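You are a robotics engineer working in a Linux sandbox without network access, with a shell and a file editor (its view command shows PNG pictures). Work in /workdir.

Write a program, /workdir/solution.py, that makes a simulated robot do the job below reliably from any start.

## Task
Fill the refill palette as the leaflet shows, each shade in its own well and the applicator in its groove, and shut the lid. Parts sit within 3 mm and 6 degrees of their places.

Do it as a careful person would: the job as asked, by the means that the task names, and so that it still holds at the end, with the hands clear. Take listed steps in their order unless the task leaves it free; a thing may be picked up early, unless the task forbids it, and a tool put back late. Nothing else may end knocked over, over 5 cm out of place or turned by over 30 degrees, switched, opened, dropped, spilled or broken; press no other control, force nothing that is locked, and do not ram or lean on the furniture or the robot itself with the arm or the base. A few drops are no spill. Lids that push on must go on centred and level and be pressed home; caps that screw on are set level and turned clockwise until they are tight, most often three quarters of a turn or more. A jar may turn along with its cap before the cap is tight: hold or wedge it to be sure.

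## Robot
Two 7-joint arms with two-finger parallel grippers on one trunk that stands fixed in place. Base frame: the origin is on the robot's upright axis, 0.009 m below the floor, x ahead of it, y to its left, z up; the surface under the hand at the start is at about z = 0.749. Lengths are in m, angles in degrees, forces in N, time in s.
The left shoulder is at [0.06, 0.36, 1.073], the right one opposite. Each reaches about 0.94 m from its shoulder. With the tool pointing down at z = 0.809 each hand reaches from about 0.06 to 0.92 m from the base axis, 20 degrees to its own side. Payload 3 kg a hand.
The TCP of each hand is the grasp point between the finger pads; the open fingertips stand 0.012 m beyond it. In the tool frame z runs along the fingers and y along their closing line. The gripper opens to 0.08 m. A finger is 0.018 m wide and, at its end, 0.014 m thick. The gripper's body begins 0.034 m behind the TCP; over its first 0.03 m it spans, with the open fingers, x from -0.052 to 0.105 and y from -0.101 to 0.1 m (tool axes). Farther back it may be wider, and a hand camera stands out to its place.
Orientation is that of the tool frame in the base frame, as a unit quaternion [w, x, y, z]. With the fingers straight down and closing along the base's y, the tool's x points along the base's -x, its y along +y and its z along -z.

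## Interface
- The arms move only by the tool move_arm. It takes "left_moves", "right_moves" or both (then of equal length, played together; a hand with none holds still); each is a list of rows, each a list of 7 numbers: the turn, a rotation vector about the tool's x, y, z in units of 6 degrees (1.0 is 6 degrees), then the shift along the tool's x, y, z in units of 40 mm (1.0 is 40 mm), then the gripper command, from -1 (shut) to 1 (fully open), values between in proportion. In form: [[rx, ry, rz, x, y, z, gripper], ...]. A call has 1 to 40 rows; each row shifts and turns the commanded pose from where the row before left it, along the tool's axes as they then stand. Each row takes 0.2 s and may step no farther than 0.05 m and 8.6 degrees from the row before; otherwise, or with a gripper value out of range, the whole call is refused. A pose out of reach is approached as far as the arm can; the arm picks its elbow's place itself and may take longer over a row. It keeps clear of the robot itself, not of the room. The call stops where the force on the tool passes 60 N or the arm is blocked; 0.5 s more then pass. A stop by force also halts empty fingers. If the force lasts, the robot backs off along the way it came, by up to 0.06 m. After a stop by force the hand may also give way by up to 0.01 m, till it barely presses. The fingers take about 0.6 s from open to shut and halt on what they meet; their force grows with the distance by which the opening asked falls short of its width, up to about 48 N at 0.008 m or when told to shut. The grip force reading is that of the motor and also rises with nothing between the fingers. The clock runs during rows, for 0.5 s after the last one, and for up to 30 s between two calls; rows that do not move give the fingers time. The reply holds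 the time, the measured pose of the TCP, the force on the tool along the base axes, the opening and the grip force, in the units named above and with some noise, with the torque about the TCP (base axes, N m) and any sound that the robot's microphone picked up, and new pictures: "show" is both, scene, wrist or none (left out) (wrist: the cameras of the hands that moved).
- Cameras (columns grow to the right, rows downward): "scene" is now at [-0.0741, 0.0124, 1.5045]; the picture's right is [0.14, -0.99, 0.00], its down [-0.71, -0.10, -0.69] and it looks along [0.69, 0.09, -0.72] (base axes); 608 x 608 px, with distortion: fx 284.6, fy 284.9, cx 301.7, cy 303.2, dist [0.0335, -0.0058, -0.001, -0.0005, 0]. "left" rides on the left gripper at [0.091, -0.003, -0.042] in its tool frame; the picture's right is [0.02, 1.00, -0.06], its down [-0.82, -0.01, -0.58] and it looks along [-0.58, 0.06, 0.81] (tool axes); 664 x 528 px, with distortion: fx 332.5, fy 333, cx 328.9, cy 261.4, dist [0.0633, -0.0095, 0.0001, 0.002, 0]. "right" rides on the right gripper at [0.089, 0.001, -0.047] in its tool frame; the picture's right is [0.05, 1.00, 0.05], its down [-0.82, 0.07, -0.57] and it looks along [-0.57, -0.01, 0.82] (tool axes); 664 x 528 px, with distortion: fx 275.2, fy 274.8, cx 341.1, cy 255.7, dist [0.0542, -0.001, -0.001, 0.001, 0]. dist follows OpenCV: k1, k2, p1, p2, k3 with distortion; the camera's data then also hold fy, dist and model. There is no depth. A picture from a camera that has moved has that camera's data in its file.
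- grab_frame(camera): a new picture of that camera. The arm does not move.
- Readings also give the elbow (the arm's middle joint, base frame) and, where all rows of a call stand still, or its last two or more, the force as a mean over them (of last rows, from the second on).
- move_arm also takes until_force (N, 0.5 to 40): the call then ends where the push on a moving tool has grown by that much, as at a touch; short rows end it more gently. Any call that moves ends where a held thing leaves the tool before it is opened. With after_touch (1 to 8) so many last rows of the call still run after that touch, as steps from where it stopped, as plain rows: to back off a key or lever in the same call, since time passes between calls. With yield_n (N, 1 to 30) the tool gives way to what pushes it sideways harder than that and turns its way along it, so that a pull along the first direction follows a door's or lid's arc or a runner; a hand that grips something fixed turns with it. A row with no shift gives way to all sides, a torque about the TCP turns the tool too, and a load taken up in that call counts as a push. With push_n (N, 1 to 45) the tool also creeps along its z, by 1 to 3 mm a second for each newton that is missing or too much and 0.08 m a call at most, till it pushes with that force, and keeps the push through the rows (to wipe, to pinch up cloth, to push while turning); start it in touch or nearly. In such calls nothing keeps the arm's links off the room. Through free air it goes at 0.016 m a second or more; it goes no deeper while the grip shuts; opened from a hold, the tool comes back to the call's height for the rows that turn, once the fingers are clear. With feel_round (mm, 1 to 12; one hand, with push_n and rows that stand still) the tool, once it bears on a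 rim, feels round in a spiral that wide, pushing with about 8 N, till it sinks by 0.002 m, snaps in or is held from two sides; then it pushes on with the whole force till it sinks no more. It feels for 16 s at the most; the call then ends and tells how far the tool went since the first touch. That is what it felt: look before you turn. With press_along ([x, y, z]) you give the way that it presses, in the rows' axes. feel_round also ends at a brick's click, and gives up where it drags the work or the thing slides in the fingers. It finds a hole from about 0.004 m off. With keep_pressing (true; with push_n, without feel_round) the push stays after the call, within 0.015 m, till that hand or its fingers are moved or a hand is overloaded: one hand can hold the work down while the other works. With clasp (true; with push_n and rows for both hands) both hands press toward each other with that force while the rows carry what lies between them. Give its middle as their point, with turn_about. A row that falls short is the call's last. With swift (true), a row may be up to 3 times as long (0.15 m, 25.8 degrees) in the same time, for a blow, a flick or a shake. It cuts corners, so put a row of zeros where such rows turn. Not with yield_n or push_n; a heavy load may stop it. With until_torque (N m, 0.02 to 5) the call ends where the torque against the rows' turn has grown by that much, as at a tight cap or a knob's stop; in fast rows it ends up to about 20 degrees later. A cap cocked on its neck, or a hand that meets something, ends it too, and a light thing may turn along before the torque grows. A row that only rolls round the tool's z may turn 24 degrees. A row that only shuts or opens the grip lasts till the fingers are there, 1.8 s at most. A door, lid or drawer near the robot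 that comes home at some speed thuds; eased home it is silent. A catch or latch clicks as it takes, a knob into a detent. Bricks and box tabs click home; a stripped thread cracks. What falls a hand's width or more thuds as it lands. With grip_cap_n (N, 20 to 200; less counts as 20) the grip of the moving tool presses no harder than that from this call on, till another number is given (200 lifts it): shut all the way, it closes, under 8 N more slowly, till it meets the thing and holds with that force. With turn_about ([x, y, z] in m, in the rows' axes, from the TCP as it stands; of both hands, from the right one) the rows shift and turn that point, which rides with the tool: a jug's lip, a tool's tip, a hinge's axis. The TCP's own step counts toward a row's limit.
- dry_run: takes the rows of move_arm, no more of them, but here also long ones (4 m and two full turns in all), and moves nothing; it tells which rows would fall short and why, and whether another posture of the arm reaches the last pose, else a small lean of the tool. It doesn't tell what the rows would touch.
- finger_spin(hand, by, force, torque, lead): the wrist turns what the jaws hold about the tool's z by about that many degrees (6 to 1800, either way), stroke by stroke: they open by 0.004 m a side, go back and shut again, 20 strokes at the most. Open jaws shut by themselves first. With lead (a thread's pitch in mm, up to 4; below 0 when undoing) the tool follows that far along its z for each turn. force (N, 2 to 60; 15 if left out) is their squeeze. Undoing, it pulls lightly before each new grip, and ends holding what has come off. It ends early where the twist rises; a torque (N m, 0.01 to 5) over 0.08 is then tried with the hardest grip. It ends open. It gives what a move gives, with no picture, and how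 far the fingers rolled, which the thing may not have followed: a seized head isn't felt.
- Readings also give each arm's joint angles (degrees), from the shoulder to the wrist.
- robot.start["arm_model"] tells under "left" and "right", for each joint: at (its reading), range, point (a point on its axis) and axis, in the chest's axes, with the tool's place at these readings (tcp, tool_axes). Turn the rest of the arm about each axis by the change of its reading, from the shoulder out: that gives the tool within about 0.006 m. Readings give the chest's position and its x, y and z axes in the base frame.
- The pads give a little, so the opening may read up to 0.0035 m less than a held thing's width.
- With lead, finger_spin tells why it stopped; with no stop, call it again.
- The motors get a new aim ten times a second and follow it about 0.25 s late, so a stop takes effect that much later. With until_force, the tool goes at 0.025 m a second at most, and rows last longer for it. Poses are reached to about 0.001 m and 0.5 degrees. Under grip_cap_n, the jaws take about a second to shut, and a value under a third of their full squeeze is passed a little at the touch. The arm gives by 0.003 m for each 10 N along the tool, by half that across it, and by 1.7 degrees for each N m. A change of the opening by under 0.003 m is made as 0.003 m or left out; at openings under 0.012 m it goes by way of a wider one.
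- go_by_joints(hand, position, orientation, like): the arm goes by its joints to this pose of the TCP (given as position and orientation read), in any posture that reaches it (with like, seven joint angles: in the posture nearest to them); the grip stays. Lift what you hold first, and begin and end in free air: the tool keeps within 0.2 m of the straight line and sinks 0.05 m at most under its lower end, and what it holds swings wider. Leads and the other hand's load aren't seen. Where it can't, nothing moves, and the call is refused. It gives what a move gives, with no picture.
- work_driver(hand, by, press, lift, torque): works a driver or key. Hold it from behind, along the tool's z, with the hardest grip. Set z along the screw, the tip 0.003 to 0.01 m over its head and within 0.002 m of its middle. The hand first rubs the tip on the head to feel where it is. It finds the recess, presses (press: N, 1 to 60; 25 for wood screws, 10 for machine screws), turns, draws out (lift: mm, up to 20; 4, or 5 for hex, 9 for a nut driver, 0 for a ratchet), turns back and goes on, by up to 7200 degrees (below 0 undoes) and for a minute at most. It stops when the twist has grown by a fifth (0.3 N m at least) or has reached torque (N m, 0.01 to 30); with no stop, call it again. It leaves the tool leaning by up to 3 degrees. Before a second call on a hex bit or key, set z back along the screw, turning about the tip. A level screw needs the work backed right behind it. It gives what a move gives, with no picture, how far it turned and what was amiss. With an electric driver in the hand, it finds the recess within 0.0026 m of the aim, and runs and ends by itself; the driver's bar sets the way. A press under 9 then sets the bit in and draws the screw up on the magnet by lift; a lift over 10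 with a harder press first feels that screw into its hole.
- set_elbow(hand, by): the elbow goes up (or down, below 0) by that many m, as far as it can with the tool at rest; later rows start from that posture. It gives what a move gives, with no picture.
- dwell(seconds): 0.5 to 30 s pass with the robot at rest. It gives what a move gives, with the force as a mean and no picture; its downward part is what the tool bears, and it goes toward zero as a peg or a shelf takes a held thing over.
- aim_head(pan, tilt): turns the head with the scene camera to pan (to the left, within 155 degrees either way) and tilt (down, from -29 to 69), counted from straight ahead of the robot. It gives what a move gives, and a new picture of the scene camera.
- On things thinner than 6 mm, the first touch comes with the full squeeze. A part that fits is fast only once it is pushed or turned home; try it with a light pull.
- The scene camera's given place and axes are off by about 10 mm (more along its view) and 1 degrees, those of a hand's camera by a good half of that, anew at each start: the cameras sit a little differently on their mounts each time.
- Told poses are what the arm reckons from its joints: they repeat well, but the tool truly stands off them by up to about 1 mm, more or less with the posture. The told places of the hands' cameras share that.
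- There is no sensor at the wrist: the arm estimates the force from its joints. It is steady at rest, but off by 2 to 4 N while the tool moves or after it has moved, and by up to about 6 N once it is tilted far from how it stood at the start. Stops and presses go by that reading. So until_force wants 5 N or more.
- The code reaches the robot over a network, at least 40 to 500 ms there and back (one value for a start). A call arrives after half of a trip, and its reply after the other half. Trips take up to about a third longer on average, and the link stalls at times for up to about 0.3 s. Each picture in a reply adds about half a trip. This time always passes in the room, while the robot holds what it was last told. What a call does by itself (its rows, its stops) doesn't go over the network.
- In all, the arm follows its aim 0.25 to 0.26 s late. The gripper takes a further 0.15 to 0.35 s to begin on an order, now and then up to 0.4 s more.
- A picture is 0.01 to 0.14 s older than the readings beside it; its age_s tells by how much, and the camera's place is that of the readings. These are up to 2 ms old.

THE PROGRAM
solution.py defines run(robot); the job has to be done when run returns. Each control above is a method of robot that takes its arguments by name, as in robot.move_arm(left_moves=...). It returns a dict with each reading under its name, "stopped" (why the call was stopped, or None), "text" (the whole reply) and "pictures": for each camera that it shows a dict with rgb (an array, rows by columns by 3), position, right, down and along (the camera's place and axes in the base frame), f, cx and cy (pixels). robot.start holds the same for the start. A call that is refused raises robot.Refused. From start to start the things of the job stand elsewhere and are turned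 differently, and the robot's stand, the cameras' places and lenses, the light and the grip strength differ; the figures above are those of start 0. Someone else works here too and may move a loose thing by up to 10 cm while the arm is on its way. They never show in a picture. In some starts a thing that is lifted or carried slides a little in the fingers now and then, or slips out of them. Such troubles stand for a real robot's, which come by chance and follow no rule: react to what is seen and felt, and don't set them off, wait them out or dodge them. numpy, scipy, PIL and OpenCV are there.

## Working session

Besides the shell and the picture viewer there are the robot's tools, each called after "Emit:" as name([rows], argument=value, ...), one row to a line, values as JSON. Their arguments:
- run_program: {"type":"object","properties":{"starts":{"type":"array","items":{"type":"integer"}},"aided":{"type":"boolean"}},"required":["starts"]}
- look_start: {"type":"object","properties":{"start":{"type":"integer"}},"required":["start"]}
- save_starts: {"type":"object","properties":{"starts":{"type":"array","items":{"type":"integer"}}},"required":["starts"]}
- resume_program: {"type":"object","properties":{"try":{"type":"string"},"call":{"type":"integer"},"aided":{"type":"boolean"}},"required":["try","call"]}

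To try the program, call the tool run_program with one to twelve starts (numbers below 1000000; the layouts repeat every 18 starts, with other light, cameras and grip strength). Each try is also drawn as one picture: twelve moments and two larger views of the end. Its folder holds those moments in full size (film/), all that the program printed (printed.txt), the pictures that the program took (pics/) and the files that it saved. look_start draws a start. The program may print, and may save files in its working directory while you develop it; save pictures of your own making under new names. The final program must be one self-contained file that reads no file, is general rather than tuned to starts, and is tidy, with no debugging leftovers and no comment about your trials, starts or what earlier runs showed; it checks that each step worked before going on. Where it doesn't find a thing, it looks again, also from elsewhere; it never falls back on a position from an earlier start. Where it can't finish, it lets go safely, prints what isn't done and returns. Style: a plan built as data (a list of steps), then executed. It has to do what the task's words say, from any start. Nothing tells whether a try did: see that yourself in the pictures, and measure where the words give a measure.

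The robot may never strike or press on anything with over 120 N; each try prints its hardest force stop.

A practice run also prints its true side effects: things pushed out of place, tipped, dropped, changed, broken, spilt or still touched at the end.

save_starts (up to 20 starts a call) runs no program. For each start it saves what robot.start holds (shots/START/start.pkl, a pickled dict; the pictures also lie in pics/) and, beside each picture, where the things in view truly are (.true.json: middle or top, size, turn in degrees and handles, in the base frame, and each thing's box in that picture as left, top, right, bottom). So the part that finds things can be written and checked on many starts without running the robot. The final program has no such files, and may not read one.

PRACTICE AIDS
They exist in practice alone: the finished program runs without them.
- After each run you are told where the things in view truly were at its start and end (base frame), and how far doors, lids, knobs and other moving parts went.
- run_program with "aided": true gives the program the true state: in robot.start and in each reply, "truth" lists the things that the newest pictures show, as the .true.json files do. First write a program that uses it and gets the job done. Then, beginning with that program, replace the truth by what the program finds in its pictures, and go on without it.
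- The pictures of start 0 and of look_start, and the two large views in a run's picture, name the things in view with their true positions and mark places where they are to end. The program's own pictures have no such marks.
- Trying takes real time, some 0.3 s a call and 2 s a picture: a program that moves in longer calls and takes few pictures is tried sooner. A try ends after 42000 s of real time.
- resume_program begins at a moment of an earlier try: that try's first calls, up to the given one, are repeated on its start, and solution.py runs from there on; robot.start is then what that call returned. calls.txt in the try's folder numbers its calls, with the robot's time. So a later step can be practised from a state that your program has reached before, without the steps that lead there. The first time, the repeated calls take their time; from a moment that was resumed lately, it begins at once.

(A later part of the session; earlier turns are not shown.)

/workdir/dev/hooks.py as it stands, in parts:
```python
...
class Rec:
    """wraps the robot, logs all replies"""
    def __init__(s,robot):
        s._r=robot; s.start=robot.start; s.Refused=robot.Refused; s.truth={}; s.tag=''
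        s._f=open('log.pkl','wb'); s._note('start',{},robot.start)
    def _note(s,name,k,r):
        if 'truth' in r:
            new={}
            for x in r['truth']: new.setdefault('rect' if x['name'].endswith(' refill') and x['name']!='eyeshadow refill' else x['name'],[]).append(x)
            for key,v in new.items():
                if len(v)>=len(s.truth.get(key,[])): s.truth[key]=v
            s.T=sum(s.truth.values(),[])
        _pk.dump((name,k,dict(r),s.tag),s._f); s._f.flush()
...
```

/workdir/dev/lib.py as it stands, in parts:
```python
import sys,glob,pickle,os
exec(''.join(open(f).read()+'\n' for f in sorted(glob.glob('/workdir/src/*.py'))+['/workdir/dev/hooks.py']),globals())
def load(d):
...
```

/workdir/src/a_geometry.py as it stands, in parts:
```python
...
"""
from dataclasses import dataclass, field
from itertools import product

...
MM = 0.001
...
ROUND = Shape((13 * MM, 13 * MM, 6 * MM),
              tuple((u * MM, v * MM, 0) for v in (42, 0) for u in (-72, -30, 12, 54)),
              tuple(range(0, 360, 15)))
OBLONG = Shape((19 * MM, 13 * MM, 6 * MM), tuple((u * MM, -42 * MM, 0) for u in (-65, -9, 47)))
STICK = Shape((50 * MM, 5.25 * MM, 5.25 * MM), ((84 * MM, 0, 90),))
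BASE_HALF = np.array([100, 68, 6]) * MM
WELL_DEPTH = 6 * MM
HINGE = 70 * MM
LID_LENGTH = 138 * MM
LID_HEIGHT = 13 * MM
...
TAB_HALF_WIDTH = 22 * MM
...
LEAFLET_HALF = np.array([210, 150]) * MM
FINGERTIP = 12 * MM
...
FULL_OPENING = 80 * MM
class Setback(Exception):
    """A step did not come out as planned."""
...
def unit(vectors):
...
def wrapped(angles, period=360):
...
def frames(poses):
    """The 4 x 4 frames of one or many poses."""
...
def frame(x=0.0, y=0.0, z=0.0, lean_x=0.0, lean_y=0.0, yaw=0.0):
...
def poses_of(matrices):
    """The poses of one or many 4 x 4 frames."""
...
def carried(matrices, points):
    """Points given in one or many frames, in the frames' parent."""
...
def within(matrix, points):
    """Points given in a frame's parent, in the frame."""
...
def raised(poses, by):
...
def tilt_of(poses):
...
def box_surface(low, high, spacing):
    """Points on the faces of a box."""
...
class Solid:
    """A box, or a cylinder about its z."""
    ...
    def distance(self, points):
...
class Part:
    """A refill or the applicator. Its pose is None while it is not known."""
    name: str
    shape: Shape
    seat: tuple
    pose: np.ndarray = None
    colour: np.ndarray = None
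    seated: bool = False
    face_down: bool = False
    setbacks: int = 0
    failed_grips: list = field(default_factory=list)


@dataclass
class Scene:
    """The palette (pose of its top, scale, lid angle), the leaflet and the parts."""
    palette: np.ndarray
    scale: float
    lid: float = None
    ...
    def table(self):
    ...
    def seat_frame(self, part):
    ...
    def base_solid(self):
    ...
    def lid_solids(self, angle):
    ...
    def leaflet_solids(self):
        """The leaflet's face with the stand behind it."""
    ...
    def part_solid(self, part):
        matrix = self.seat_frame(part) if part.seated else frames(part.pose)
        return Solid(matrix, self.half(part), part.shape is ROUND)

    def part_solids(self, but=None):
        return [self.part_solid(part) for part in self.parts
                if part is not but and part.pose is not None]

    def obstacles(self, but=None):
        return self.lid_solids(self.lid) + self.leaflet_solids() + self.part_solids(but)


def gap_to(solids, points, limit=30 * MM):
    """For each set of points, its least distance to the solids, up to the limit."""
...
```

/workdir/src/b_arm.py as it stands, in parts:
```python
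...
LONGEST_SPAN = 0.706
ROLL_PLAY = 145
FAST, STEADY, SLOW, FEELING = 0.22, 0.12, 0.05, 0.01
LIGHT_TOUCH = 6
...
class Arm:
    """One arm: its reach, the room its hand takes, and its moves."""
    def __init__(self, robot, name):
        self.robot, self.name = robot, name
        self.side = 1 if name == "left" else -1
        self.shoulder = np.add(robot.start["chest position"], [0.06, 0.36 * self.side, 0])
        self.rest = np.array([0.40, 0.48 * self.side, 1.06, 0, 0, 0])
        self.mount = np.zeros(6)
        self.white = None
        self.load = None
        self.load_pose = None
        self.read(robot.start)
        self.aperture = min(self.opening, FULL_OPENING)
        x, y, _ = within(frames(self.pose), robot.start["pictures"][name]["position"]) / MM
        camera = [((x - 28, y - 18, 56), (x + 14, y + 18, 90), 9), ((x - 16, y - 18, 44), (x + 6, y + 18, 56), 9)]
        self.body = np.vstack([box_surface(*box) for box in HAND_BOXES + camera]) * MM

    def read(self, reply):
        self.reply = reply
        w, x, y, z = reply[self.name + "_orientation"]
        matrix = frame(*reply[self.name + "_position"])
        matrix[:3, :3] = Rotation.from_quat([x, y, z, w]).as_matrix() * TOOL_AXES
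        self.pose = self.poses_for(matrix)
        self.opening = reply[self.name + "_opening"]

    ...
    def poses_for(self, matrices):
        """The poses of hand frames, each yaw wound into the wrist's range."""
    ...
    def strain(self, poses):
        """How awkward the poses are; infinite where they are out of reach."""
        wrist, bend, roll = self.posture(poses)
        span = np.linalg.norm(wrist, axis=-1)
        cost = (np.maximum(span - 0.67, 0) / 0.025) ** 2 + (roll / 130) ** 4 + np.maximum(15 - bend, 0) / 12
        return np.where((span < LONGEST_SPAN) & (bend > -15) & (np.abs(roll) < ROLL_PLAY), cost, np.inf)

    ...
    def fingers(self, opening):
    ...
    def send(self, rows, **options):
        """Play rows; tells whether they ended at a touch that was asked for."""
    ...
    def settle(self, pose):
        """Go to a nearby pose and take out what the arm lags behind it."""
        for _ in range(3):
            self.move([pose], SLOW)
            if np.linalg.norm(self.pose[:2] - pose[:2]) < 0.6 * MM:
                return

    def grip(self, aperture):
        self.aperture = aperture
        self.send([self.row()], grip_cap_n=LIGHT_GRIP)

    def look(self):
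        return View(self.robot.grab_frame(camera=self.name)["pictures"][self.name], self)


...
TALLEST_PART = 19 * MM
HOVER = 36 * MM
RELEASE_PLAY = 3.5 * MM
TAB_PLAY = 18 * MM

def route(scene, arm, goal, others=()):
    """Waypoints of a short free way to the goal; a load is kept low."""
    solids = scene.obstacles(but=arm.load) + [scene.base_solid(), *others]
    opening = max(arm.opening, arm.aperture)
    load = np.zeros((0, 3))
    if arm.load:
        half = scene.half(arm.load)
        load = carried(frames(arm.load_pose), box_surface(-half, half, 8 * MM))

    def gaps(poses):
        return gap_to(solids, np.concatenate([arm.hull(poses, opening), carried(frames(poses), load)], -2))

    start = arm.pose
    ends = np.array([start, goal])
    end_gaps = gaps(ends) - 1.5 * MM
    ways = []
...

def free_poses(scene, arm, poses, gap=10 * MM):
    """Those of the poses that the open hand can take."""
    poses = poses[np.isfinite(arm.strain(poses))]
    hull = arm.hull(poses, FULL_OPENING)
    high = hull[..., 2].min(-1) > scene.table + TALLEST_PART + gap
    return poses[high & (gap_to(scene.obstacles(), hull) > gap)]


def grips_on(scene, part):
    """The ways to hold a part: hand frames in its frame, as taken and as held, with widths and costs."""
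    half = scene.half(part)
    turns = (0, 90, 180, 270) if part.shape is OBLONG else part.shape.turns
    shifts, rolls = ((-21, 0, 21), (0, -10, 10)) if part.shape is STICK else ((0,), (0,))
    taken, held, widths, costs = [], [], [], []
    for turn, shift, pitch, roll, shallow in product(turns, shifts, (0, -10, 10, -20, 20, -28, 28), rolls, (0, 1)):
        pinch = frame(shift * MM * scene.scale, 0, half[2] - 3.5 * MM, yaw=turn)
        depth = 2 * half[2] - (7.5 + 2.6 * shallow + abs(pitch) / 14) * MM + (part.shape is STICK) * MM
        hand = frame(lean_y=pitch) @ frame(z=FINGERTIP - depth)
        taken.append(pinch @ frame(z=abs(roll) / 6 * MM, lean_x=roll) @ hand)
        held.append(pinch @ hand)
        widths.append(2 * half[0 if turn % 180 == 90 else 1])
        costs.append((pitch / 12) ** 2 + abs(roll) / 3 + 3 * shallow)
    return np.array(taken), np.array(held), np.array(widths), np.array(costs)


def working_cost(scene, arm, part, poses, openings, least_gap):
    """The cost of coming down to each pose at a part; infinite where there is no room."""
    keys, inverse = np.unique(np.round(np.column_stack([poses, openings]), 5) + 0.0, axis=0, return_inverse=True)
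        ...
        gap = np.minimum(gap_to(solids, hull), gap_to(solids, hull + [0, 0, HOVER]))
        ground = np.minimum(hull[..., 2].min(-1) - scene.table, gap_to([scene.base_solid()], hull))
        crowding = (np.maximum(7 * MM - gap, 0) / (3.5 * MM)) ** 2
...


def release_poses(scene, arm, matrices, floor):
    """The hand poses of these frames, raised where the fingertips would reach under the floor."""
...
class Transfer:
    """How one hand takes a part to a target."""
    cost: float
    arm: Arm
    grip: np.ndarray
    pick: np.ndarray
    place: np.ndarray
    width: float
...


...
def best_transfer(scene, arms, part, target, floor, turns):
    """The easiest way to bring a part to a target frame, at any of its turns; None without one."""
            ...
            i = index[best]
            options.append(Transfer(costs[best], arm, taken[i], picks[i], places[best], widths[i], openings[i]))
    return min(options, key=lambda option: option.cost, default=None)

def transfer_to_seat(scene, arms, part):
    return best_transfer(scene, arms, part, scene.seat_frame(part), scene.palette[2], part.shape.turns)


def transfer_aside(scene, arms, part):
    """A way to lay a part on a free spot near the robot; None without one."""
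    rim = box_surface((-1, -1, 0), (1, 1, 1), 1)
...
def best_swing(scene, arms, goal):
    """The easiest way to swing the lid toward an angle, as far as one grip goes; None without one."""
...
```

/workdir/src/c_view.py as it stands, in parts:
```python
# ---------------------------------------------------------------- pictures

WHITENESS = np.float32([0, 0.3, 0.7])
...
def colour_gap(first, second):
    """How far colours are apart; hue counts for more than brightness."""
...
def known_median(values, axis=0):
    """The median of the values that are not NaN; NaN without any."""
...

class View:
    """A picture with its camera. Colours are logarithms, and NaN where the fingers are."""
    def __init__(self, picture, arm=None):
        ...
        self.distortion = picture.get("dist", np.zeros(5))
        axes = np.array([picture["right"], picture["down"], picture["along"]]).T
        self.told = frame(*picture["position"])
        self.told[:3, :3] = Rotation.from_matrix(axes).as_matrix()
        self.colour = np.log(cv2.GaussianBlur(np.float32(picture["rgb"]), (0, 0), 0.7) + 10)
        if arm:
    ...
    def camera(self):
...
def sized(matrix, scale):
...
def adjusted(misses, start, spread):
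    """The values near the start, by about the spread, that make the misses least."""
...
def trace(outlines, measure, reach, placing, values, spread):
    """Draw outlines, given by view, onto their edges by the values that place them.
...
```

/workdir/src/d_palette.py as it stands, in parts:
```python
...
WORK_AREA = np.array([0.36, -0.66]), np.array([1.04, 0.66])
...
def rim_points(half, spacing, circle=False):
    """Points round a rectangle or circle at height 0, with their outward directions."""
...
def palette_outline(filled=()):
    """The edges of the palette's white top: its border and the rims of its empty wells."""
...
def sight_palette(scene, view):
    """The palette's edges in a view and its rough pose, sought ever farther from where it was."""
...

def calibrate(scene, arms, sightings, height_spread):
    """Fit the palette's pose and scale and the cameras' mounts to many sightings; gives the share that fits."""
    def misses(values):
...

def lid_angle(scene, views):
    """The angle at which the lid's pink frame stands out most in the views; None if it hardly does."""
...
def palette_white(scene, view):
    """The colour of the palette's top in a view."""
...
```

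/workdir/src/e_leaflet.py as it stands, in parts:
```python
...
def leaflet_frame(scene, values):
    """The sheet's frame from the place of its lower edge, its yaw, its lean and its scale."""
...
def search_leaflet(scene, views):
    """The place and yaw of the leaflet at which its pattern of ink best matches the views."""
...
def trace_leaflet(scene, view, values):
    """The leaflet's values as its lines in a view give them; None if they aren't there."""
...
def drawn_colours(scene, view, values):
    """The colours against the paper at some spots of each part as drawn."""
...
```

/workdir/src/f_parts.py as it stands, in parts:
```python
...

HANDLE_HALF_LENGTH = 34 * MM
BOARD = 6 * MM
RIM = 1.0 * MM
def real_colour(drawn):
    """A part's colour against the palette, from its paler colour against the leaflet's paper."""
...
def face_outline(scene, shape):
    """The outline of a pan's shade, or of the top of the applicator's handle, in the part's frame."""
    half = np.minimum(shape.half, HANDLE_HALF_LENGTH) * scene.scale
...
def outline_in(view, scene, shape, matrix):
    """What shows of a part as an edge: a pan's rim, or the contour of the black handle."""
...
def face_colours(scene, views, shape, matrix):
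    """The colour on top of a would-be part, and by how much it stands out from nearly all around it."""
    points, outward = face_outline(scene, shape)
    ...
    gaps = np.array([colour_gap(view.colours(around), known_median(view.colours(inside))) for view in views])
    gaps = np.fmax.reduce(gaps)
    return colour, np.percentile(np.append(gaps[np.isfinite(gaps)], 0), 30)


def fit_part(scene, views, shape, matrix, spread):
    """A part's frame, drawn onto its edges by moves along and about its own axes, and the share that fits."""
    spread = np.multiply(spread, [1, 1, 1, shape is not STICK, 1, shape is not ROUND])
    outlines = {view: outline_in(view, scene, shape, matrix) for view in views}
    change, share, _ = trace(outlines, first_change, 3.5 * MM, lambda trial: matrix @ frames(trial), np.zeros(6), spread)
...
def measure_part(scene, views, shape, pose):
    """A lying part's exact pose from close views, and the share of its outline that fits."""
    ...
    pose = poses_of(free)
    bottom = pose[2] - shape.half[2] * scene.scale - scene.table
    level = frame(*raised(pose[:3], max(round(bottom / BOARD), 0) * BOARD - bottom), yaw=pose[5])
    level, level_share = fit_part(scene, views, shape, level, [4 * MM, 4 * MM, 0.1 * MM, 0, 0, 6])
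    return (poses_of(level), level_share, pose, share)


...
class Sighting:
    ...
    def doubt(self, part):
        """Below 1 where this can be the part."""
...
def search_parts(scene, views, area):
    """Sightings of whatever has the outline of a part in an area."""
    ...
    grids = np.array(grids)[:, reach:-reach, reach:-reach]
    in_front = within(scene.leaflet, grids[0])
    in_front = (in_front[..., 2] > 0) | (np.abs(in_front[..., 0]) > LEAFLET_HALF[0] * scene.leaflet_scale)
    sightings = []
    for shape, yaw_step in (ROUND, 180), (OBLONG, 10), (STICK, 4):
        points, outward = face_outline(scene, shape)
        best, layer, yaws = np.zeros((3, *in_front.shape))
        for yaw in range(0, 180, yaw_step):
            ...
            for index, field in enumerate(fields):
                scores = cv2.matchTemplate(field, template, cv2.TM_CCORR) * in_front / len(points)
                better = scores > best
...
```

```bash
cd /workdir && python - <<'E'
s=open('src/a_geometry.py').read()
s=s.replace("from dataclasses import dataclass, field\n","from collections import Counter\nfrom dataclasses import dataclass, field, replace\n")
s=s.replace("    setbacks: int = 0\n","    last_place: np.ndarray = None\n")
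s=s.replace('''    failed_grips: list = field(default_factory=list)
''','''    failed_grips: list = field(default_factory=list)

    def __str__(self):
        return self.name

    def lose(self, near):
        self.pose, self.seated, self.last_place = None, False, np.array(near[:3])
''')
s=s.replace('''        return self.lid_solids(self.lid) + self.leaflet_solids() + self.part_solids(but)''','''        tall = self.lid_solids(self.lid) + self.leaflet_solids()
        return [Solid(solid.matrix, solid.half + 2 * MM) for solid in tall] + self.part_solids(but)''')
s=s.replace('''        matrix = self.seat_frame(part) if part.seated else frames(part.pose)
        return Solid(matrix, self.half(part), part.shape is ROUND)''','''        matrix = self.seat_frame(part) if part.seated else frames(part.pose)
        return Solid(matrix, self.half(part), part.shape is ROUND)

    def over_base(self, points, margin=0.0):
        local = within(frames(self.palette), points)[..., :2]
        return (np.abs(local) < BASE_HALF[:2] * self.scale + margin).all(-1)''')
open('src/a_geometry.py','w').write(s)

s=open('src/b_arm.py').read()
s=s.replace("self.rest = np.array([0.40, 0.48 * self.side, 1.06, 0, 0, 0])","self.rest = np.array([0.38, 0.54 * self.side, 1.08, 0, 0, 0])")
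s=s.replace('''        x, y, _ = within(frames(self.pose), robot.start["pictures"][name]["position"]) / MM
''','''        self.camera = np.linalg.inv(frames(self.pose)) @ camera_frame(robot.start["pictures"][name])
        x, y, _ = self.camera[:3, 3] / MM
''')
s=s.replace('''        return np.where((span < LONGEST_SPAN) & (bend > -15) & (np.abs(roll) < ROLL_PLAY), cost, np.inf)''','''        apart = np.linalg.norm(poses[..., :2] - self.rest[:2] * [1, -1], axis=-1) > 0.24
        return np.where(apart & (span < LONGEST_SPAN) & (bend > -15) & (np.abs(roll) < ROLL_PLAY), cost, np.inf)''')
s=s.replace('''        for _ in range(3):
            self.move([pose], SLOW)
            if np.linalg.norm(self.pose[:2] - pose[:2]) < 0.6 * MM:
                return
''','''        for _ in range(3):
            if np.abs(self.pose - pose)[:3].max() > 0.6 * MM or np.abs(self.pose - pose)[3:].max() > 0.8:
                self.move([pose], SLOW)

    def back_off(self, by):
        self.move([self.pose + np.append(frames(self.pose)[:3, 2] * by, [0, 0, 0])], SLOW)
''')
s=s.replace('''    def look(self):''','''    def holds(self, width):
        return -4 * MM < self.opening - width < 2 * MM

    def look(self):''')
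s=s.replace("def route(scene, arm, goal, others=()):","def route(scene, arm, goal):").replace("[scene.base_solid(), *others]","[scene.base_solid()]")
s=s.replace("carried(frames(arm.load_pose), box_surface","carried(arm.load_frame, box_surface").replace("self.load_pose = None","self.load_frame = None")
i=s.index('def free_poses'); j=s.index('def grips_on')
s=s[:i]+'''def travel(scene, arm, goal):
    """Go to a pose by a free way, halting at its corners so as not to cut them."""
    for waypoint in route(scene, arm, goal):
        change = np.abs(waypoint - arm.pose)
        if change[:3].max() > 2.5 * MM or change[3:].max() > 1.5:
            low = min(waypoint[2], arm.pose[2]) < scene.table + 0.16
            arm.move([waypoint], STEADY if low else FAST)


def first_free(scene, arm, poses, costs, opening, gap):
    """The cheapest of the poses that the hand can take, with its cost; None and infinity without one."""
    costs = costs + arm.strain(poses)
    solids = scene.obstacles()
    for index in np.argsort(costs)[:np.isfinite(costs).sum()]:
        hull = arm.hull(poses[index], opening)
        if hull[:, 2].min() > scene.table + TALLEST_PART + gap and gap_to(solids, hull, 2 * gap) > gap:
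            return poses[index], costs[index]
    return None, np.inf


def viewpoint(scene, arm, points, eye, yaw, earlier, gap):
    """A pose that shows the points, near a wished place of the camera and yaw, and apart from earlier views."""
    steps = np.arange(-4, 5) * 0.035
    offsets = np.array(list(product(steps, steps, (0, 0.035, 0.07, 0.12, 0.18))))
    outward = unit(eye[:2] - arm.shoulder[:2])
    attitudes = frames([(0, 0, 0, lean * outward[1], -lean * outward[0], yaw + turn)
                        for lean in (0, 15, 30) for turn in range(0, 360, 30)])
    eyes = np.repeat(eye + offsets, len(attitudes), 0)
    hands = np.tile(attitudes, (len(offsets), 1, 1))
    hands[:, :3, 3] = eyes - hands[:, :3, :3] @ arm.camera[:3, 3]
    right, down, depth = np.moveaxis(carried(np.linalg.inv(hands @ arm.camera), points), -1, 0)
    shown = (np.abs(right) < 0.85 * depth) & (down > -0.68 * depth) & (down < 0.3 * depth)
    poses = arm.poses_for(hands)
    costs = np.linalg.norm(eyes - eye, axis=1) / 0.035 + np.abs(wrapped(poses[:, 5] - yaw)) / 50
    costs += tilt_of(poses) / 20 + 14 * (1 - shown.mean(1))
    for view in earlier:
        costs += 6 * (np.linalg.norm(eyes[:, :2] - view.camera[:2, 3], axis=1) < 0.06)
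    pose, _ = first_free(scene, arm, poses, costs, FULL_OPENING, gap)
    if pose is None:
        raise Setback(f"no place for the {arm.name} hand to look from")
    return pose


'''+s[j:]
s=s.replace('''def transfer_to_seat(scene, arms, part):
    return best_transfer(scene, arms, part, scene.seat_frame(part), scene.palette[2], part.shape.turns)''','''def transfer_to_seat(scene, arms, part):
    """A way to bring a part to its seat; None without one, or while another part lies there."""
    seat, half = scene.seat_frame(part), scene.half(part)
    if gap_to(scene.part_solids(but=part), carried(seat, box_surface(-half, half, 4 * MM))) < MM:
        return None
    return best_transfer(scene, arms, part, seat, scene.palette[2], part.shape.turns)''')
s=s.replace('''    grip: np.ndarray
    pick: np.ndarray''','''    held: np.ndarray
    pick: np.ndarray''').replace("Transfer(costs[best], arm, taken[i], picks[i], places[best], widths[i], openings[i])","Transfer(costs[best], arm, np.linalg.inv(held[i]), picks[i], places[best],\n                                    widths[i], openings[i])")
s=s.replace('"""How one hand takes a part to a target."""','"""How one hand takes a part to a target; held is the part\'s frame in the hand\'s."""')
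open('src/b_arm.py','w').write(s)

s=open('src/c_view.py').read()
s=s.replace('''        axes = np.array([picture["right"], picture["down"], picture["along"]]).T
        self.told = frame(*picture["position"])
        self.told[:3, :3] = Rotation.from_matrix(axes).as_matrix()
''','''        self.told = camera_frame(picture)
''')
s=s.replace("class View:",'''def camera_frame(picture):
    axes = np.array([picture["right"], picture["down"], picture["along"]]).T
    matrix = frame(*picture["position"])
    matrix[:3, :3] = Rotation.from_matrix(axes).as_matrix()
    return matrix


class View:''')
open('src/c_view.py','w').write(s)

s=open('src/d_palette.py').read()
s=s.replace("def calibrate(scene, arms, sightings, height_spread):","def calibrate(scene, arm, sightings):")
i=s.index('    """Fit the palette\'s pose and scale'); j=s.index('def lid_angle')
s=s[:i]+'''    """Fit the palette's place, yaw and scale and a camera's mount to its sightings; gives the share that fits."""
    def misses(values):
        matrix = sized(frame(*values[:2], scene.palette[2], yaw=values[2]), values[3])
        return np.concatenate([edges.misses(matrix, edges.view.told @ frames(values[4:])) for edges in sightings])

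    start = np.array([*scene.palette[[0, 1, 5]], scene.scale, *np.zeros(6)])
    spread = np.array([0.03, 0.03, 5, 0.1, 6 * MM, 6 * MM, 9 * MM, 0.7, 0.7, 0.7])
    values = adjusted(misses, adjusted(lambda trial: misses(trial) / 10, start, spread), spread)
    scene.palette[[0, 1, 5]], scene.scale, arm.mount = values[:3], values[3], values[4:]
    return (np.abs(misses(values)) < 1.5).mean()


def track_palette(scene, views):
    """Bring the palette's pose up to date; tells whether the views show it."""
    outline = palette_outline([part.seat for part in scene.parts if part.seated])

    def fits(guess):
        pose, share, _ = trace(dict.fromkeys(views, outline), drop_in_light, 3 * MM,
                               lambda trial: sized(frames(trial), scene.scale), guess, [5 * MM, 5 * MM, 0, 0, 0, 3])
        if share > 0.55:
            scene.palette = pose
        return share > 0.55

    if fits(scene.palette):
        return True
    return any(guess is not None and fits(guess) for _, guess in (sight_palette(scene, view) for view in views))


'''+s[j:]
open('src/d_palette.py','w').write(s)

s=open('src/f_parts.py').read()
s=s.replace("HANDLE_HALF_LENGTH = 34 * MM","HANDLE_HALF_LENGTH = 34 * MM\nTIP_DISTANCE = 41 * MM")
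s=s.replace('''    gaps = np.fmax.reduce(gaps)
    return colour, np.percentile(np.append(gaps[np.isfinite(gaps)], 0), 30)
''','''    gaps = np.fmax.reduce(gaps)
    contrast = np.percentile(np.append(gaps[np.isfinite(gaps)], 0), 30)
    if shape is STICK:
        tips = carried(matrix, np.array([[-1, 0, 0], [1, 0, 0]]) * TIP_DISTANCE * scene.scale)
        tips = known_median(np.array([view.colours(tips) - view.arm.white for view in views]))
        contrast *= not (tips @ WHITENESS < colour @ WHITENESS / 2).any()
    return colour, contrast
''')
s=s.replace('"""The colour on top of a would-be part, and by how much it stands out from nearly all around it."""','"""The colour on top of a would-be part, and by how much it stands out; a handle needs white tips for that."""')
s=s.replace('''    bottom = pose[2] - shape.half[2] * scene.scale - scene.table
''','''    if tilt_of(pose) > (4.5 if shape is STICK else 9):
        return pose, share
    bottom = pose[2] - shape.half[2] * scene.scale - scene.table
''').replace("    return (poses_of(level), level_share, pose, share)\n","    return (poses_of(level) if level_share > share - 0.25 else pose), share\n")
s=s.replace('''                scores = cv2.matchTemplate(field, template, cv2.TM_CCORR) * in_front / len(points)''','''                scores = cv2.matchTemplate(field, template, cv2.TM_CCORR) * possible[index] / len(points)''')
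s=s.replace('''    in_front = within(scene.leaflet, grids[0])
    in_front = (in_front[..., 2] > 0) | (np.abs(in_front[..., 0]) > LEAFLET_HALF[0] * scene.leaflet_scale)
''','''    on_sheet = within(scene.leaflet, grids)
    possible = (on_sheet[..., 2] > 0) | (np.abs(on_sheet[..., 0]) > LEAFLET_HALF[0] * scene.leaflet_scale)
    possible[0] &= ~scene.over_base(grids[0], 3 * MM)
''').replace("best, layer, yaws = np.zeros((3, *in_front.shape))","best, layer, yaws = np.zeros((3, *possible[0].shape))")
s+='''

def identify(scene, sightings):
    """Give the parts whose pose is not known the sightings that suit them best."""
    lost = [part for part in scene.parts if part.pose is None]
    known = [part for part in scene.parts if part.pose is not None]
    fresh = [sighting for sighting in sightings
             if not any(scene.part_solid(part).distance(sighting.pose[:3]) < 0
                        and colour_gap(sighting.colour, part.colour) < 0.4 for part in known)]
    doubts = np.ones((len(lost), len(fresh) + len(lost)))
    for (row, part), (column, sighting) in product(enumerate(lost), enumerate(fresh)):
        doubts[row, column] = sighting.doubt(part)
    for row, column in zip(*linear_sum_assignment(doubts)):
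        if doubts[row, column] < 1:
            lost[row].pose = fresh[column].pose


def shift_seen(scene, views, part, matrix):
    """How far a part lies from where it should, by its farthest point; infinite if it isn't there."""
    found, share = fit_part(scene, views, part.shape, matrix, [3 * MM, 3 * MM, 0.1 * MM, 0, 0, 4])
    colour, _ = face_colours(scene, views, part.shape, found)
    points = face_outline(scene, part.shape)[0]
    if share > 0.45 and colour_gap(colour, part.colour) < 0.55:
        return np.linalg.norm(carried(found, points) - carried(matrix, points), axis=1).max()
    return np.inf
'''
open('src/f_parts.py','w').write(s)
E
cat > src/g_job.py <<'E'
# ---------------------------------------------------------------- the steps

LID_WIDE, LID_AJAR = 137, 10
SEAT_HOVER = 18 * MM


class Job:
    """The robot, what it knows so far, and the steps that it can take."""

    def __init__(self, robot):
        self.robot = robot
        self.arms = [Arm(robot, "left"), Arm(robot, "right")]
        self.scene = None
        self.leaflet = None
        self.height_felt = self.checked = self.latched = False
        self.attempt = 0

    # -- looking

    def nearest_arm(self, point):
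        return min(self.arms, key=lambda arm: np.linalg.norm(point[:3] - arm.shoulder))

    def park(self, but=None):
        for arm in self.arms:
            if arm is not but and np.linalg.norm(arm.pose[:3] - arm.rest[:3]) > 0.02:
                if self.scene:
                    travel(self.scene, arm, arm.rest)
                else:
                    arm.move([raised(arm.pose, max(arm.rest[2] - arm.pose[2], 0)), arm.rest])

    def look_at(self, arm, points, wishes, gap=14 * MM):
        """Views of points, one for each wish: the hand's yaw and the camera's place from them in its axes."""
        self.park(but=arm)
        if not arm.load:
            arm.aperture = FULL_OPENING
        views = []
        for yaw, *place in wishes:
            yaw += wrapped(50 * self.attempt, 150)
            eye = carried(frame(*points.mean(0), yaw=yaw), [place])[0]
            travel(self.scene, arm, viewpoint(self.scene, arm, points, eye, yaw, views, gap))
            views.append(arm.look())
        return views

    def look_at_palette(self, arm, wishes=((-25, -0.11, 0, 0.19), (30, -0.11, 0, 0.19)), gap=14 * MM):
        bearing = arm.bearing(self.scene.palette)
        points = carried(frames(self.scene.palette), rim_points(BASE_HALF, 40 * MM)[0])
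        return self.look_at(arm, points, [(bearing + turn * arm.side, *place) for turn, *place in wishes], gap)

    def see_palette(self, arm):
        """Look at the palette and note where it and its lid stand; gives the views."""
        views = self.look_at_palette(arm)
        if not track_palette(self.scene, views):
            raise Setback("the palette is not to be seen")
        self.scene.lid = lid_angle(self.scene, views)
        if self.scene.lid is None:
            raise Setback("the lid is not to be seen")
        return views

    def see_part(self, arm, part, yaw):
        """Look closely at a part and note its exact pose."""
        scene, place = self.scene, part.pose[:3]
        points = carried(frames(part.pose), rim_points(scene.half(part), 20 * MM)[0])
        back = 0.035 + 0.7 * part.shape.half[0]
        views = self.look_at(arm, points, [(yaw, -back, side * 0.04, 0.08 + back) for side in (1, -1)])
        part.lose(place)
        sightings = search_parts(scene, views, (place[:2] - 15 * MM, place[:2] + 15 * MM))
        sighting = min(sightings, key=lambda option: option.doubt(part), default=None)
        if not sighting or sighting.doubt(part) > 1:
            raise Setback("it is no longer where it was")
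        pose, share = measure_part(scene, views, part.shape, sighting.pose)
        if share < 0.55:
            raise Setback("its outline is not clear")
        part.pose = pose
        return views

    # -- getting to know the table

    def find_things(self):
        """From high up, find the palette and the leaflet roughly."""
        self.park()
        views = []
        for arm in self.arms:
            shift = carried(frame(yaw=100 * self.attempt), [[0.07 * bool(self.attempt), 0, 0]])[0]
            arm.move([np.append([0.55, 0.14 * arm.side, 1.10] + shift, [0, 0, 0])])
            views.append(arm.look())
            arm.move([arm.rest])
        views.append(View(self.robot.aim_head(pan=0, tilt=42)["pictures"]["scene"]))
        scene = next(filter(None, map(find_palette, views)), None)
        if not scene:
            raise Setback("the palette is not to be seen")
        guess = search_leaflet(scene, views)
        if all(trace_leaflet(scene, view, guess) is None for view in views):
            raise Setback("the leaflet is not to be seen")
        for kind, shape in ("eyeshadow", ROUND), ("oblong refill", OBLONG):
            scene.parts += [Part(f"{kind} {number}", shape, seat) for number, seat in enumerate(shape.seats, 1)]
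        scene.parts.append(Part("applicator", STICK, STICK.seats[0]))
        scene.leaflet = leaflet_frame(scene, guess)
        self.scene = scene

    def calibrate_hand(self, arm):
        """Look at the palette from all round, to learn its exact place and how the camera sits."""
        scene, sightings = self.scene, []
        high = [(0, -0.13, 0, 0.25), (-65, -0.11, 0.04, 0.25), (60, -0.11, 0, 0.25)]
        low = [(0, -0.12, 0, 0.13), (-130, -0.09, 0, 0.18)]
        for wishes, gap in (high, 30 * MM), (low, 25 * MM):
            views = self.look_at_palette(arm, wishes, gap)
            sightings += filter(None, [sight_palette(scene, view)[0] for view in views])
            if len(sightings) < 3 or calibrate(scene, arm, sightings) < 0.7:
                raise Setback("the pictures of the palette don't agree")
            if scene.lid is None:
                scene.lid = lid_angle(scene, views)
        if scene.lid is None:
            raise Setback("the lid is not to be seen")
        if not self.height_felt:
            self.stand_over(arm, [-9 * MM, -21 * MM, 30 * MM], 20 * MM)
            scene.palette[2] = self.feel_down(arm, 55 * MM)
            arm.back_off(40 * MM)
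            calibrate(scene, arm, sightings)
            self.height_felt = True
        arm.white = known_median([palette_white(scene, edges.view) for edges in sightings])

    def stand_over(self, arm, spot, opening):
        """Bring the fingertips to a spot in the palette's frame, side by side along its front."""
        scene = self.scene
        tips = frames(scene.palette) @ frame(*np.multiply(spot, scene.scale))
        poses = arm.poses_for(np.array([tips @ frame(lean_x=lean, yaw=yaw) @ frame(z=FINGERTIP)
                                        for lean, yaw in product((0, -12, 12), (90, -90))]))
        pose, _ = first_free(replace(scene, lid=scene.lid * (scene.lid > 45)), arm, poses, tilt_of(poses) / 3,
                             opening, 4 * MM)
        if pose is None:
            raise Setback(f"the {arm.name} hand can't get to the palette")
        self.park(but=arm)
        arm.aperture = opening
        travel(scene, arm, pose)
        arm.grip(opening)

    @staticmethod
    def feel_down(arm, depth):
        """Go down up to a touch; gives the height of the fingertips there."""
        if not arm.move([raised(arm.pose, -depth)], FEELING, feel=LIGHT_TOUCH):
            raise Setback("the fingers met nothing")
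        return carried(frames(arm.pose), arm.fingers(arm.opening))[:, 2].min()

    def read_leaflet(self):
        """Note each seat's colour from the leaflet's drawing of the filled palette."""
        scene = self.scene
        yaw = poses_of(scene.leaflet)[5] + 90
        sheet = carried(scene.leaflet, rim_points(LEAFLET_HALF * 0.8, 0.1)[0])
        drawing = carried(scene.leaflet, DRAWING_CENTRE + rim_points(BASE_HALF * DRAWING_SCALE, 0.04)[0])
        arm = self.nearest_arm(drawing.mean(0))
        views = self.look_at(arm, sheet, [(yaw, -0.3, 0, 0.26)], 30 * MM)
        values = trace_leaflet(scene, views[0], search_leaflet(scene, views))
        if values is None:
            raise Setback("the leaflet is not to be seen")
        scene.leaflet, scene.leaflet_scale = leaflet_frame(scene, values), values[4]
        views = self.look_at(arm, drawing, [(yaw + turn, -0.11, 0, 0.2) for turn in (-10, 25, 60)], 20 * MM)
        traced = [(view, trace_leaflet(scene, view, values)) for view in views]
        readings = [drawn_colours(scene, view, fit) for view, fit in traced if fit is not None]
        if len(readings) < 2:
            raise Setback("the drawing is not to be seen")
        colours = real_colour(known_median(np.concatenate(readings, 1), 1))
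        gaps = colour_gap(colours[:-1, None], colours[:-1]) + np.eye(len(colours) - 1)
        if not gaps.min() > 0.15:
            raise Setback("the shades in the drawing can't be told apart")
        for part, colour in zip(scene.parts, colours):
            part.colour = colour

    def find_parts(self):
        """Look for the parts whose place isn't known: near where they were, or else all over the table."""
        scene = self.scene
        places = [part.last_place for part in scene.parts if part.pose is None]
        if self.attempt == 0 and all(place is not None for place in places):
            spots, reach, height = [place[:2] for place in places], 0.11, 0.22
            area = np.min(spots, 0) - 0.16, np.max(spots, 0) + 0.16
        else:
            sides = (0.25, -0.25) if self.attempt == 0 else (0.42, 0.21, 0, -0.21, -0.42)
            spots = [(x, scene.palette[1] + side) for side in sides for x in (0.58, 0.78)]
            reach, height, area = 0.12, 0.27, WORK_AREA
        views = []
        for spot in spots:
            points = rim_points((reach, reach), reach)[0] + [*spot, scene.palette[2]]
            arm = self.nearest_arm(points.mean(0))
            views += self.look_at(arm, points, [(arm.bearing(spot) + turn, -0.14, 0, height) for turn in (-20, 20)])
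        identify(scene, search_parts(scene, views, area))
        missing = [part.name for part in scene.parts if part.pose is None]
        if missing:
            raise Setback("not found: " + ", ".join(missing))

    # -- moving parts

    def take(self, part, planner):
        """Pick a part up in the way that the planner finds; gives that way."""
        scene = self.scene
        transfer = planner(scene, self.arms, part)
        if transfer:
            self.see_part(transfer.arm, part, transfer.pick[5])
            transfer = planner(scene, [transfer.arm], part) or planner(scene, self.arms, part)
        if not transfer:
            raise Setback("there is no room to take it")
        arm, pick = transfer.arm, transfer.pick
        self.park(but=arm)
        arm.grip(transfer.opening)
        travel(scene, arm, raised(pick, HOVER))
        arm.settle(raised(pick, HOVER))
        lying = part.pose
        if shift_seen(scene, [arm.look()], part, frames(lying)) > 3.5 * MM:
            part.lose(lying)
            raise Setback("it is no longer where it was")
        part.lose(lying)
        part.failed_grips.append(pick[5])
        if arm.move([pick], 2 * FEELING, feel=LIGHT_TOUCH) and arm.pose[2] > pick[2] + 2 * MM:
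            raise Setback("the fingers met something on their way down")
        arm.settle(pick)
        arm.grip(0)
        if not arm.holds(transfer.width):
            raise Setback("the fingers did not close on it")
        part.failed_grips.pop()
        arm.load, arm.load_frame, arm.picked_at = part, transfer.held, pick
        arm.move([raised(pick, 14 * MM)], SLOW)
        if tilt_of(lying) == 0 and not scene.over_base(lying[:3], 20 * MM):
            scene.free_spots.append(raised(lying[:3], -scene.half(part)[2]))
        return transfer

    def see_load(self, arm):
        """Note how the part sits between the fingers; gives the view."""
        view, hand = arm.look(), frames(arm.pose)
        arm.load_frame, share = fit_held(self.scene, view, arm.load.shape, hand, arm.load_frame)
        if arm.opening < 4 * MM or share < 0.35:
            raise Setback("it has slipped in the fingers")
        return view

    def set_down(self, arm, pose):
        """Lower the load to a pose or up to a touch, let go and rise."""
        part = arm.load
        arm.move([pose], FEELING, feel=LIGHT_TOUCH)
        arm.grip(arm.opening + MM + RELEASE_PLAY)
        arm.load = None
        part.lose(arm.pose)
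        arm.move([raised(arm.pose, HOVER)], SLOW)

    def seat(self, part):
        """Put a part into its seat and see that it lies there."""
        scene = self.scene
        transfer = self.take(part, transfer_to_seat)
        arm, place = transfer.arm, transfer.place
        turn = poses_of(np.linalg.inv(scene.seat_frame(part)) @ frames(place) @ transfer.held)[5]
        for _ in range(3):
            travel(scene, arm, raised(place, SEAT_HOVER))
            if not track_palette(scene, [self.see_load(arm)]):
                self.see_palette(arm)
            hand = scene.seat_frame(part) @ frame(yaw=turn) @ np.linalg.inv(arm.load_frame)
            place = release_poses(scene, arm, hand, scene.palette[2])
            if np.linalg.norm(raised(place, SEAT_HOVER)[:3] - arm.pose[:3]) < 8 * MM:
                break
        else:
            raise Setback("the palette does not stay in its place")
        arm.settle(raised(place, WELL_DEPTH + 3 * MM))
        self.set_down(arm, place)
        view = arm.look()
        part.pose = poses_of(scene.seat_frame(part))
        part.seated = track_palette(scene, [view]) and shift_seen(scene, [view], part, scene.seat_frame(part)) < 1.6 * MM
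        if not part.seated:
            self.confirm_seated(arm, part)

    def confirm_seated(self, arm, part):
        part.seated, part.pose = False, poses_of(self.scene.seat_frame(part))
        track_palette(self.scene, self.see_part(arm, part, arm.bearing(part.pose)))
        off = poses_of(np.linalg.inv(self.scene.seat_frame(part)) @ frames(part.pose))
        if np.linalg.norm(off[:3]) > 2.5 * MM or tilt_of(off) > 5 or part.face_down:
            raise Setback(f"{part} does not lie flat in its seat")
        part.seated = True

    def set_aside(self, part):
        """Lay a part down where it is easy to get at."""
        transfer = self.take(part, transfer_aside)
        travel(self.scene, transfer.arm, raised(transfer.place, SEAT_HOVER))
        self.set_down(transfer.arm, transfer.place)
        part.pose = poses_of(frames(transfer.place) @ transfer.held)

    def check_filling(self):
        """See that every seat holds its own part."""
        arm = self.nearest_arm(self.scene.palette)
        views = self.see_palette(arm)
        for part in self.scene.parts:
            if shift_seen(self.scene, views, part, self.scene.seat_frame(part)) > 2 * MM:
                self.confirm_seated(arm, part)
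        self.checked = True

    # -- the lid

    def swing_lid(self, goal):
        """Turn the lid to an angle by its tab, gripping anew where the wrist runs out."""
        scene = self.scene
        width = 2 * TAB_HALF_WIDTH * scene.scale
        self.see_palette(self.nearest_arm(scene.palette))
        while abs(scene.lid - goal) > 4 and max(scene.lid, goal) > LID_AJAR:
            swing = best_swing(scene, self.arms, goal)
            if not swing:
                raise Setback("there is no room to take the lid's tab")
            arm = swing.arm
            self.park(but=arm)
            arm.grip(width + TAB_PLAY)
            travel(scene, arm, swing.entry)
            arm.settle(swing.entry)
            arm.settle(swing.arc[0])
            arm.grip(0)
            if not arm.holds(width):
                raise Setback("the fingers did not close on the tab")
            arm.move(swing.arc, SLOW)
            scene.lid = swing.angle
            arm.grip(width + TAB_PLAY)
            arm.move([swing.leave], SLOW)
            self.see_palette(arm)
            if abs(scene.lid - swing.angle) > 10:
                raise Setback("the lid did not follow the hand")

    def press_lid(self):
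        """Press on the lid's front edge, ever harder, till it clicks, and feel that it stays down."""
        scene = self.scene
        arm = self.nearest_arm(scene.palette)
        self.stand_over(arm, [0, HINGE - LID_LENGTH + 3 * MM, 56 * MM], 0)
        self.feel_down(arm, 50 * MM)
        for force in 12, 22, 32, 40, 45, 45:
            arm.send([arm.row()] * 8, push_n=force)
            if "click" in arm.reply["text"]:
                break
        arm.back_off(20 * MM)
        height = self.feel_down(arm, 30 * MM) - scene.palette[2]
        arm.back_off(40 * MM)
        if height > LID_HEIGHT * scene.scale + 2 * MM:
            raise Setback("the lid springs back")
        scene.lid, self.latched = 0, True

    def let_go(self):
        """After a setback: put back what is held, and bring the hands clear."""
        for arm in self.arms:
            if arm.load and arm.opening > 4 * MM:
                arm.send([arm.row()] * 4)
            if arm.load and arm.opening > 4 * MM:
                travel(self.scene, arm, raised(arm.picked_at, SEAT_HOVER))
                self.set_down(arm, arm.picked_at)
            if arm.load:
                arm.load.lose(arm.pose)
                arm.load = None
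            if self.scene and arm.pose[2] < self.scene.table + 0.2:
                if arm.aperture == 0 and arm.opening > 4 * MM:
                    arm.grip(min(arm.opening + 8 * MM, FULL_OPENING))
                if gap_to(self.scene.lid_solids(self.scene.lid), arm.hull(arm.pose, arm.opening)) < 10 * MM or arm.pose[2] < self.scene.table + 50 * MM:
                    arm.back_off(HOVER)


# ---------------------------------------------------------------- the plan

MOST_ATTEMPTS = 6


@dataclass(frozen=True)
class Step:
    """One of the job's steps with its arguments."""
    action: object
    arguments: tuple = ()

    def __str__(self):
        return " ".join([self.action.__name__.replace("_", " "), *map(str, self.arguments)])


def next_move(scene, arms, parts, moved):
    """The next thing to do with one of the parts, as (lid angle, action, part, transfer); None without any."""
    angles = [scene.lid] + [angle for angle in (LID_WIDE, 105, 90, 70) if abs(angle - scene.lid) > 6]
    for action, planner in (Job.seat, transfer_to_seat), (Job.set_aside, transfer_aside):
        for angle, part in product(angles, parts):
            if action is Job.seat or part not in moved:
                transfer = planner(replace(scene, lid=angle), arms, part)
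                if transfer:
                    return angle, action, part, transfer
    return None


def plan_filling(scene, arms):
    """Steps that seat the parts in the leaflet's order, worked out on a copy of the scene."""
    draft = replace(scene, parts=[replace(part) for part in scene.parts], free_spots=list(scene.free_spots))
    steps, moved = [], []
    for shape in ROUND, OBLONG, STICK:
        while waiting := [part for part in draft.parts if part.shape is shape and not part.seated]:
            waiting.sort(key=lambda part: (not draft.over_base(part.pose[:3]), -part.pose[1]))
            move = next_move(draft, arms, waiting, moved)
            if not move:
                return steps + [Step(Job.seat, (scene.parts[draft.parts.index(waiting[0])],))]
            angle, action, part, transfer = move
            if angle != draft.lid:
                steps.append(Step(Job.swing_lid, (angle,)))
            steps.append(Step(action, (scene.parts[draft.parts.index(part)],)))
            moved.append(part)
            draft.lid, part.seated = angle, action is Job.seat
            part.pose = poses_of(frames(transfer.place) @ transfer.held)
    return steps + [Step(Job.check_filling), Step(Job.swing_lid, (LID_AJAR,)), Step(Job.press_lid)]


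def make_plan(job):
    """The steps that are left, as far as they can be planned from what is known."""
    scene = job.scene
    if not scene or scene.parts[0].colour is None:
        steps = [] if scene else [Step(Job.find_things)]
        steps += [Step(Job.calibrate_hand, (arm,)) for arm in job.arms if arm.white is None]
        return steps + [Step(Job.read_leaflet), Step(Job.find_parts)]
    if any(part.pose is None for part in scene.parts):
        return [Step(Job.find_parts)]
    if not job.checked:
        return plan_filling(scene, job.arms)
    return [] if job.latched else [Step(Job.swing_lid, (LID_AJAR,)), Step(Job.press_lid)]


def attempt(job, step):
    """Take a step; tells whether it worked."""
    try:
        step.action(job, *step.arguments)
    except (Setback, job.robot.Refused) as setback:
        print(f"{step}: {setback}")
        return False
    return True


def run(robot):
    job = Job(robot)
    failures = Counter()
    while max(failures.values(), default=0) < MOST_ATTEMPTS and (plan := make_plan(job)):
        for step in plan:
            job.attempt = failures[step]
            if not attempt(job, step):
                failures[step] += 1
                any(attempt(job, Step(Job.let_go)) for _ in range(3))
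                break
            if step.action is Job.find_parts:
                del failures[step]
    attempt(job, Step(Job.park))
    if job.latched:
        print("The palette is filled and its lid is shut.")
    else:
        unseated = [part.name for part in job.scene.parts if not part.seated] if job.scene else ["all parts"]
        print("Not done: the lid is not shut" + (f"; not seated: {', '.join(unseated)}." if unseated else "."))
E
cat >> src/f_parts.py <<'E'


def fit_held(scene, view, shape, hand, held):
    """A held part's frame in the hand's, which can only slide and turn between the pads, and the share that fits."""
    def placing(change):
        return frame(*held[:3, 3]) @ frame(change[0], 0, change[1], lean_y=change[2]) @ frame(*-held[:3, 3]) @ held

    change, share, _ = trace({view: outline_in(view, scene, shape, hand @ held)}, first_change, 4 * MM,
                             lambda trial: hand @ placing(trial), np.zeros(3), [2 * MM, 0.2 * MM, 0.5])
    return placing(change), share
E
python - <<'E'
s=open('/workdir/src/b_arm.py').read()
s=s.replace("        self.load_frame = None\n","        self.load_frame = None\n        self.picked_at = None\n")
s=s.replace("    def read(self, reply):",'''    def __str__(self):
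        return self.name

    def bearing(self, point):
        return np.degrees(np.arctan2(point[1] - self.shoulder[1], point[0] - self.shoulder[0]))

    def read(self, reply):''')
open('/workdir/src/b_arm.py','w').write(s)
E
cat > dev/trace.py <<'E'
# ---- dev tracing
_TF=[]
def say(*a):
    if not _TF: _TF.append(open('trace.txt','w'))
    print(*[np.array2string(x,precision=1,suppress_small=True) if isinstance(x,np.ndarray) else '%.2f'%x if isinstance(x,(float,np.floating)) else x for x in a],file=_TF[0],flush=True)
def _wrap(name,f):
    o=globals()[name]
    def g(*a,**k):
        r=o(*a,**k); f(r,*a); return r
    globals()[name]=g
_K=np.array([1e3,1e3,1e3,1,1,1]); _S={}
_wrap('trace',lambda r,*a:_S.update(share=r[1],val=r[0]))
_wrap('face_colours',lambda r,*a:_S.update(col=r[0]))
_wrap('track_palette',lambda r,sc,v:say('  track',r,_S['share'],(sc.palette*_K)[[0,1,5]]))
_wrap('calibrate',lambda r,sc,a,s:say('  calib',r,len(s),sc.palette*_K,sc.scale))
_wrap('lid_angle',lambda r,*a:say('  lid',r))
_wrap('trace_leaflet',lambda r,*a:say('  leaflet',_S['share']))
_wrap('measure_part',lambda r,sc,*a:say('  measure',raised(r[0],-sc.table)*_K,r[1]))
_wrap('shift_seen',lambda r,sc,v,p,m:say('  shift',r*1e3,_S['share'],colour_gap(_S['col'],p.colour)))
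_wrap('fit_held',lambda r,*a:say('  held',_S['val']*[1e3,1e3,1],r[1]))
_attempt=attempt
def attempt(job,step):
    job.robot.tag=str(step); t0=_time.process_time(); say('STEP',step,'call',job.robot.n)
    for a in job.arms: a.robot=None
    _pk.dump((job.robot.n,str(step),job.scene,job.arms),_S.setdefault('f',None) or _S.update(f=open('state.pkl','wb')) or _S['f']); _S['f'].flush()
    for a in job.arms: a.robot=job.robot
    r=_attempt(job,step)
    if not r: say('FAILED call',job.robot.n)
    return r
_take=Job.take
def _t(s,p,pl):
    t=_take(s,p,pl); say('  took',t.arm,t.cost,t.pick[3:],(t.arm.opening-t.width)*1e3); return t
Job.take=_t
_move=Arm.move
def _m(s,w,speed=FAST,feel=None):
    r=_move(s,w,speed,feel)
    if r: say('  touch',(s.pose-w[-1])[:3]*1e3)
    return r
Arm.move=_m
_run=run
def run(robot):
    robot=Rec(robot); _run(robot); robot.grab_frame(camera='scene')
E
python - <<'E'
s=open('/workdir/dev/hooks.py').read()
s=s.replace("s.truth={}; s.tag=''","s.truth={}; s.tag=''; s.n=-1").replace("    def _note(s,name,k,r):\n","    def _note(s,name,k,r):\n        s.n+=1\n")
open('/workdir/dev/hooks.py','w').write(s)
E
cat > build.sh <<'E'
#!/bin/sh
# build.sh [dev]
cd /workdir; python - "$@" <<'P'
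import glob,sys
F=sorted(glob.glob('src/*.py'))+(['dev/hooks.py','dev/trace.py']+sys.argv[2:] if len(sys.argv)>1 else [])
open('solution.py','w').write('\n\n\n'.join(open(f).read().strip('\n') for f in F)+'\n')
P
python -c "import solution" && wc -l solution.py
E
chmod +x build.sh; ./build.sh dev
```

```text
1698 solution.py
```

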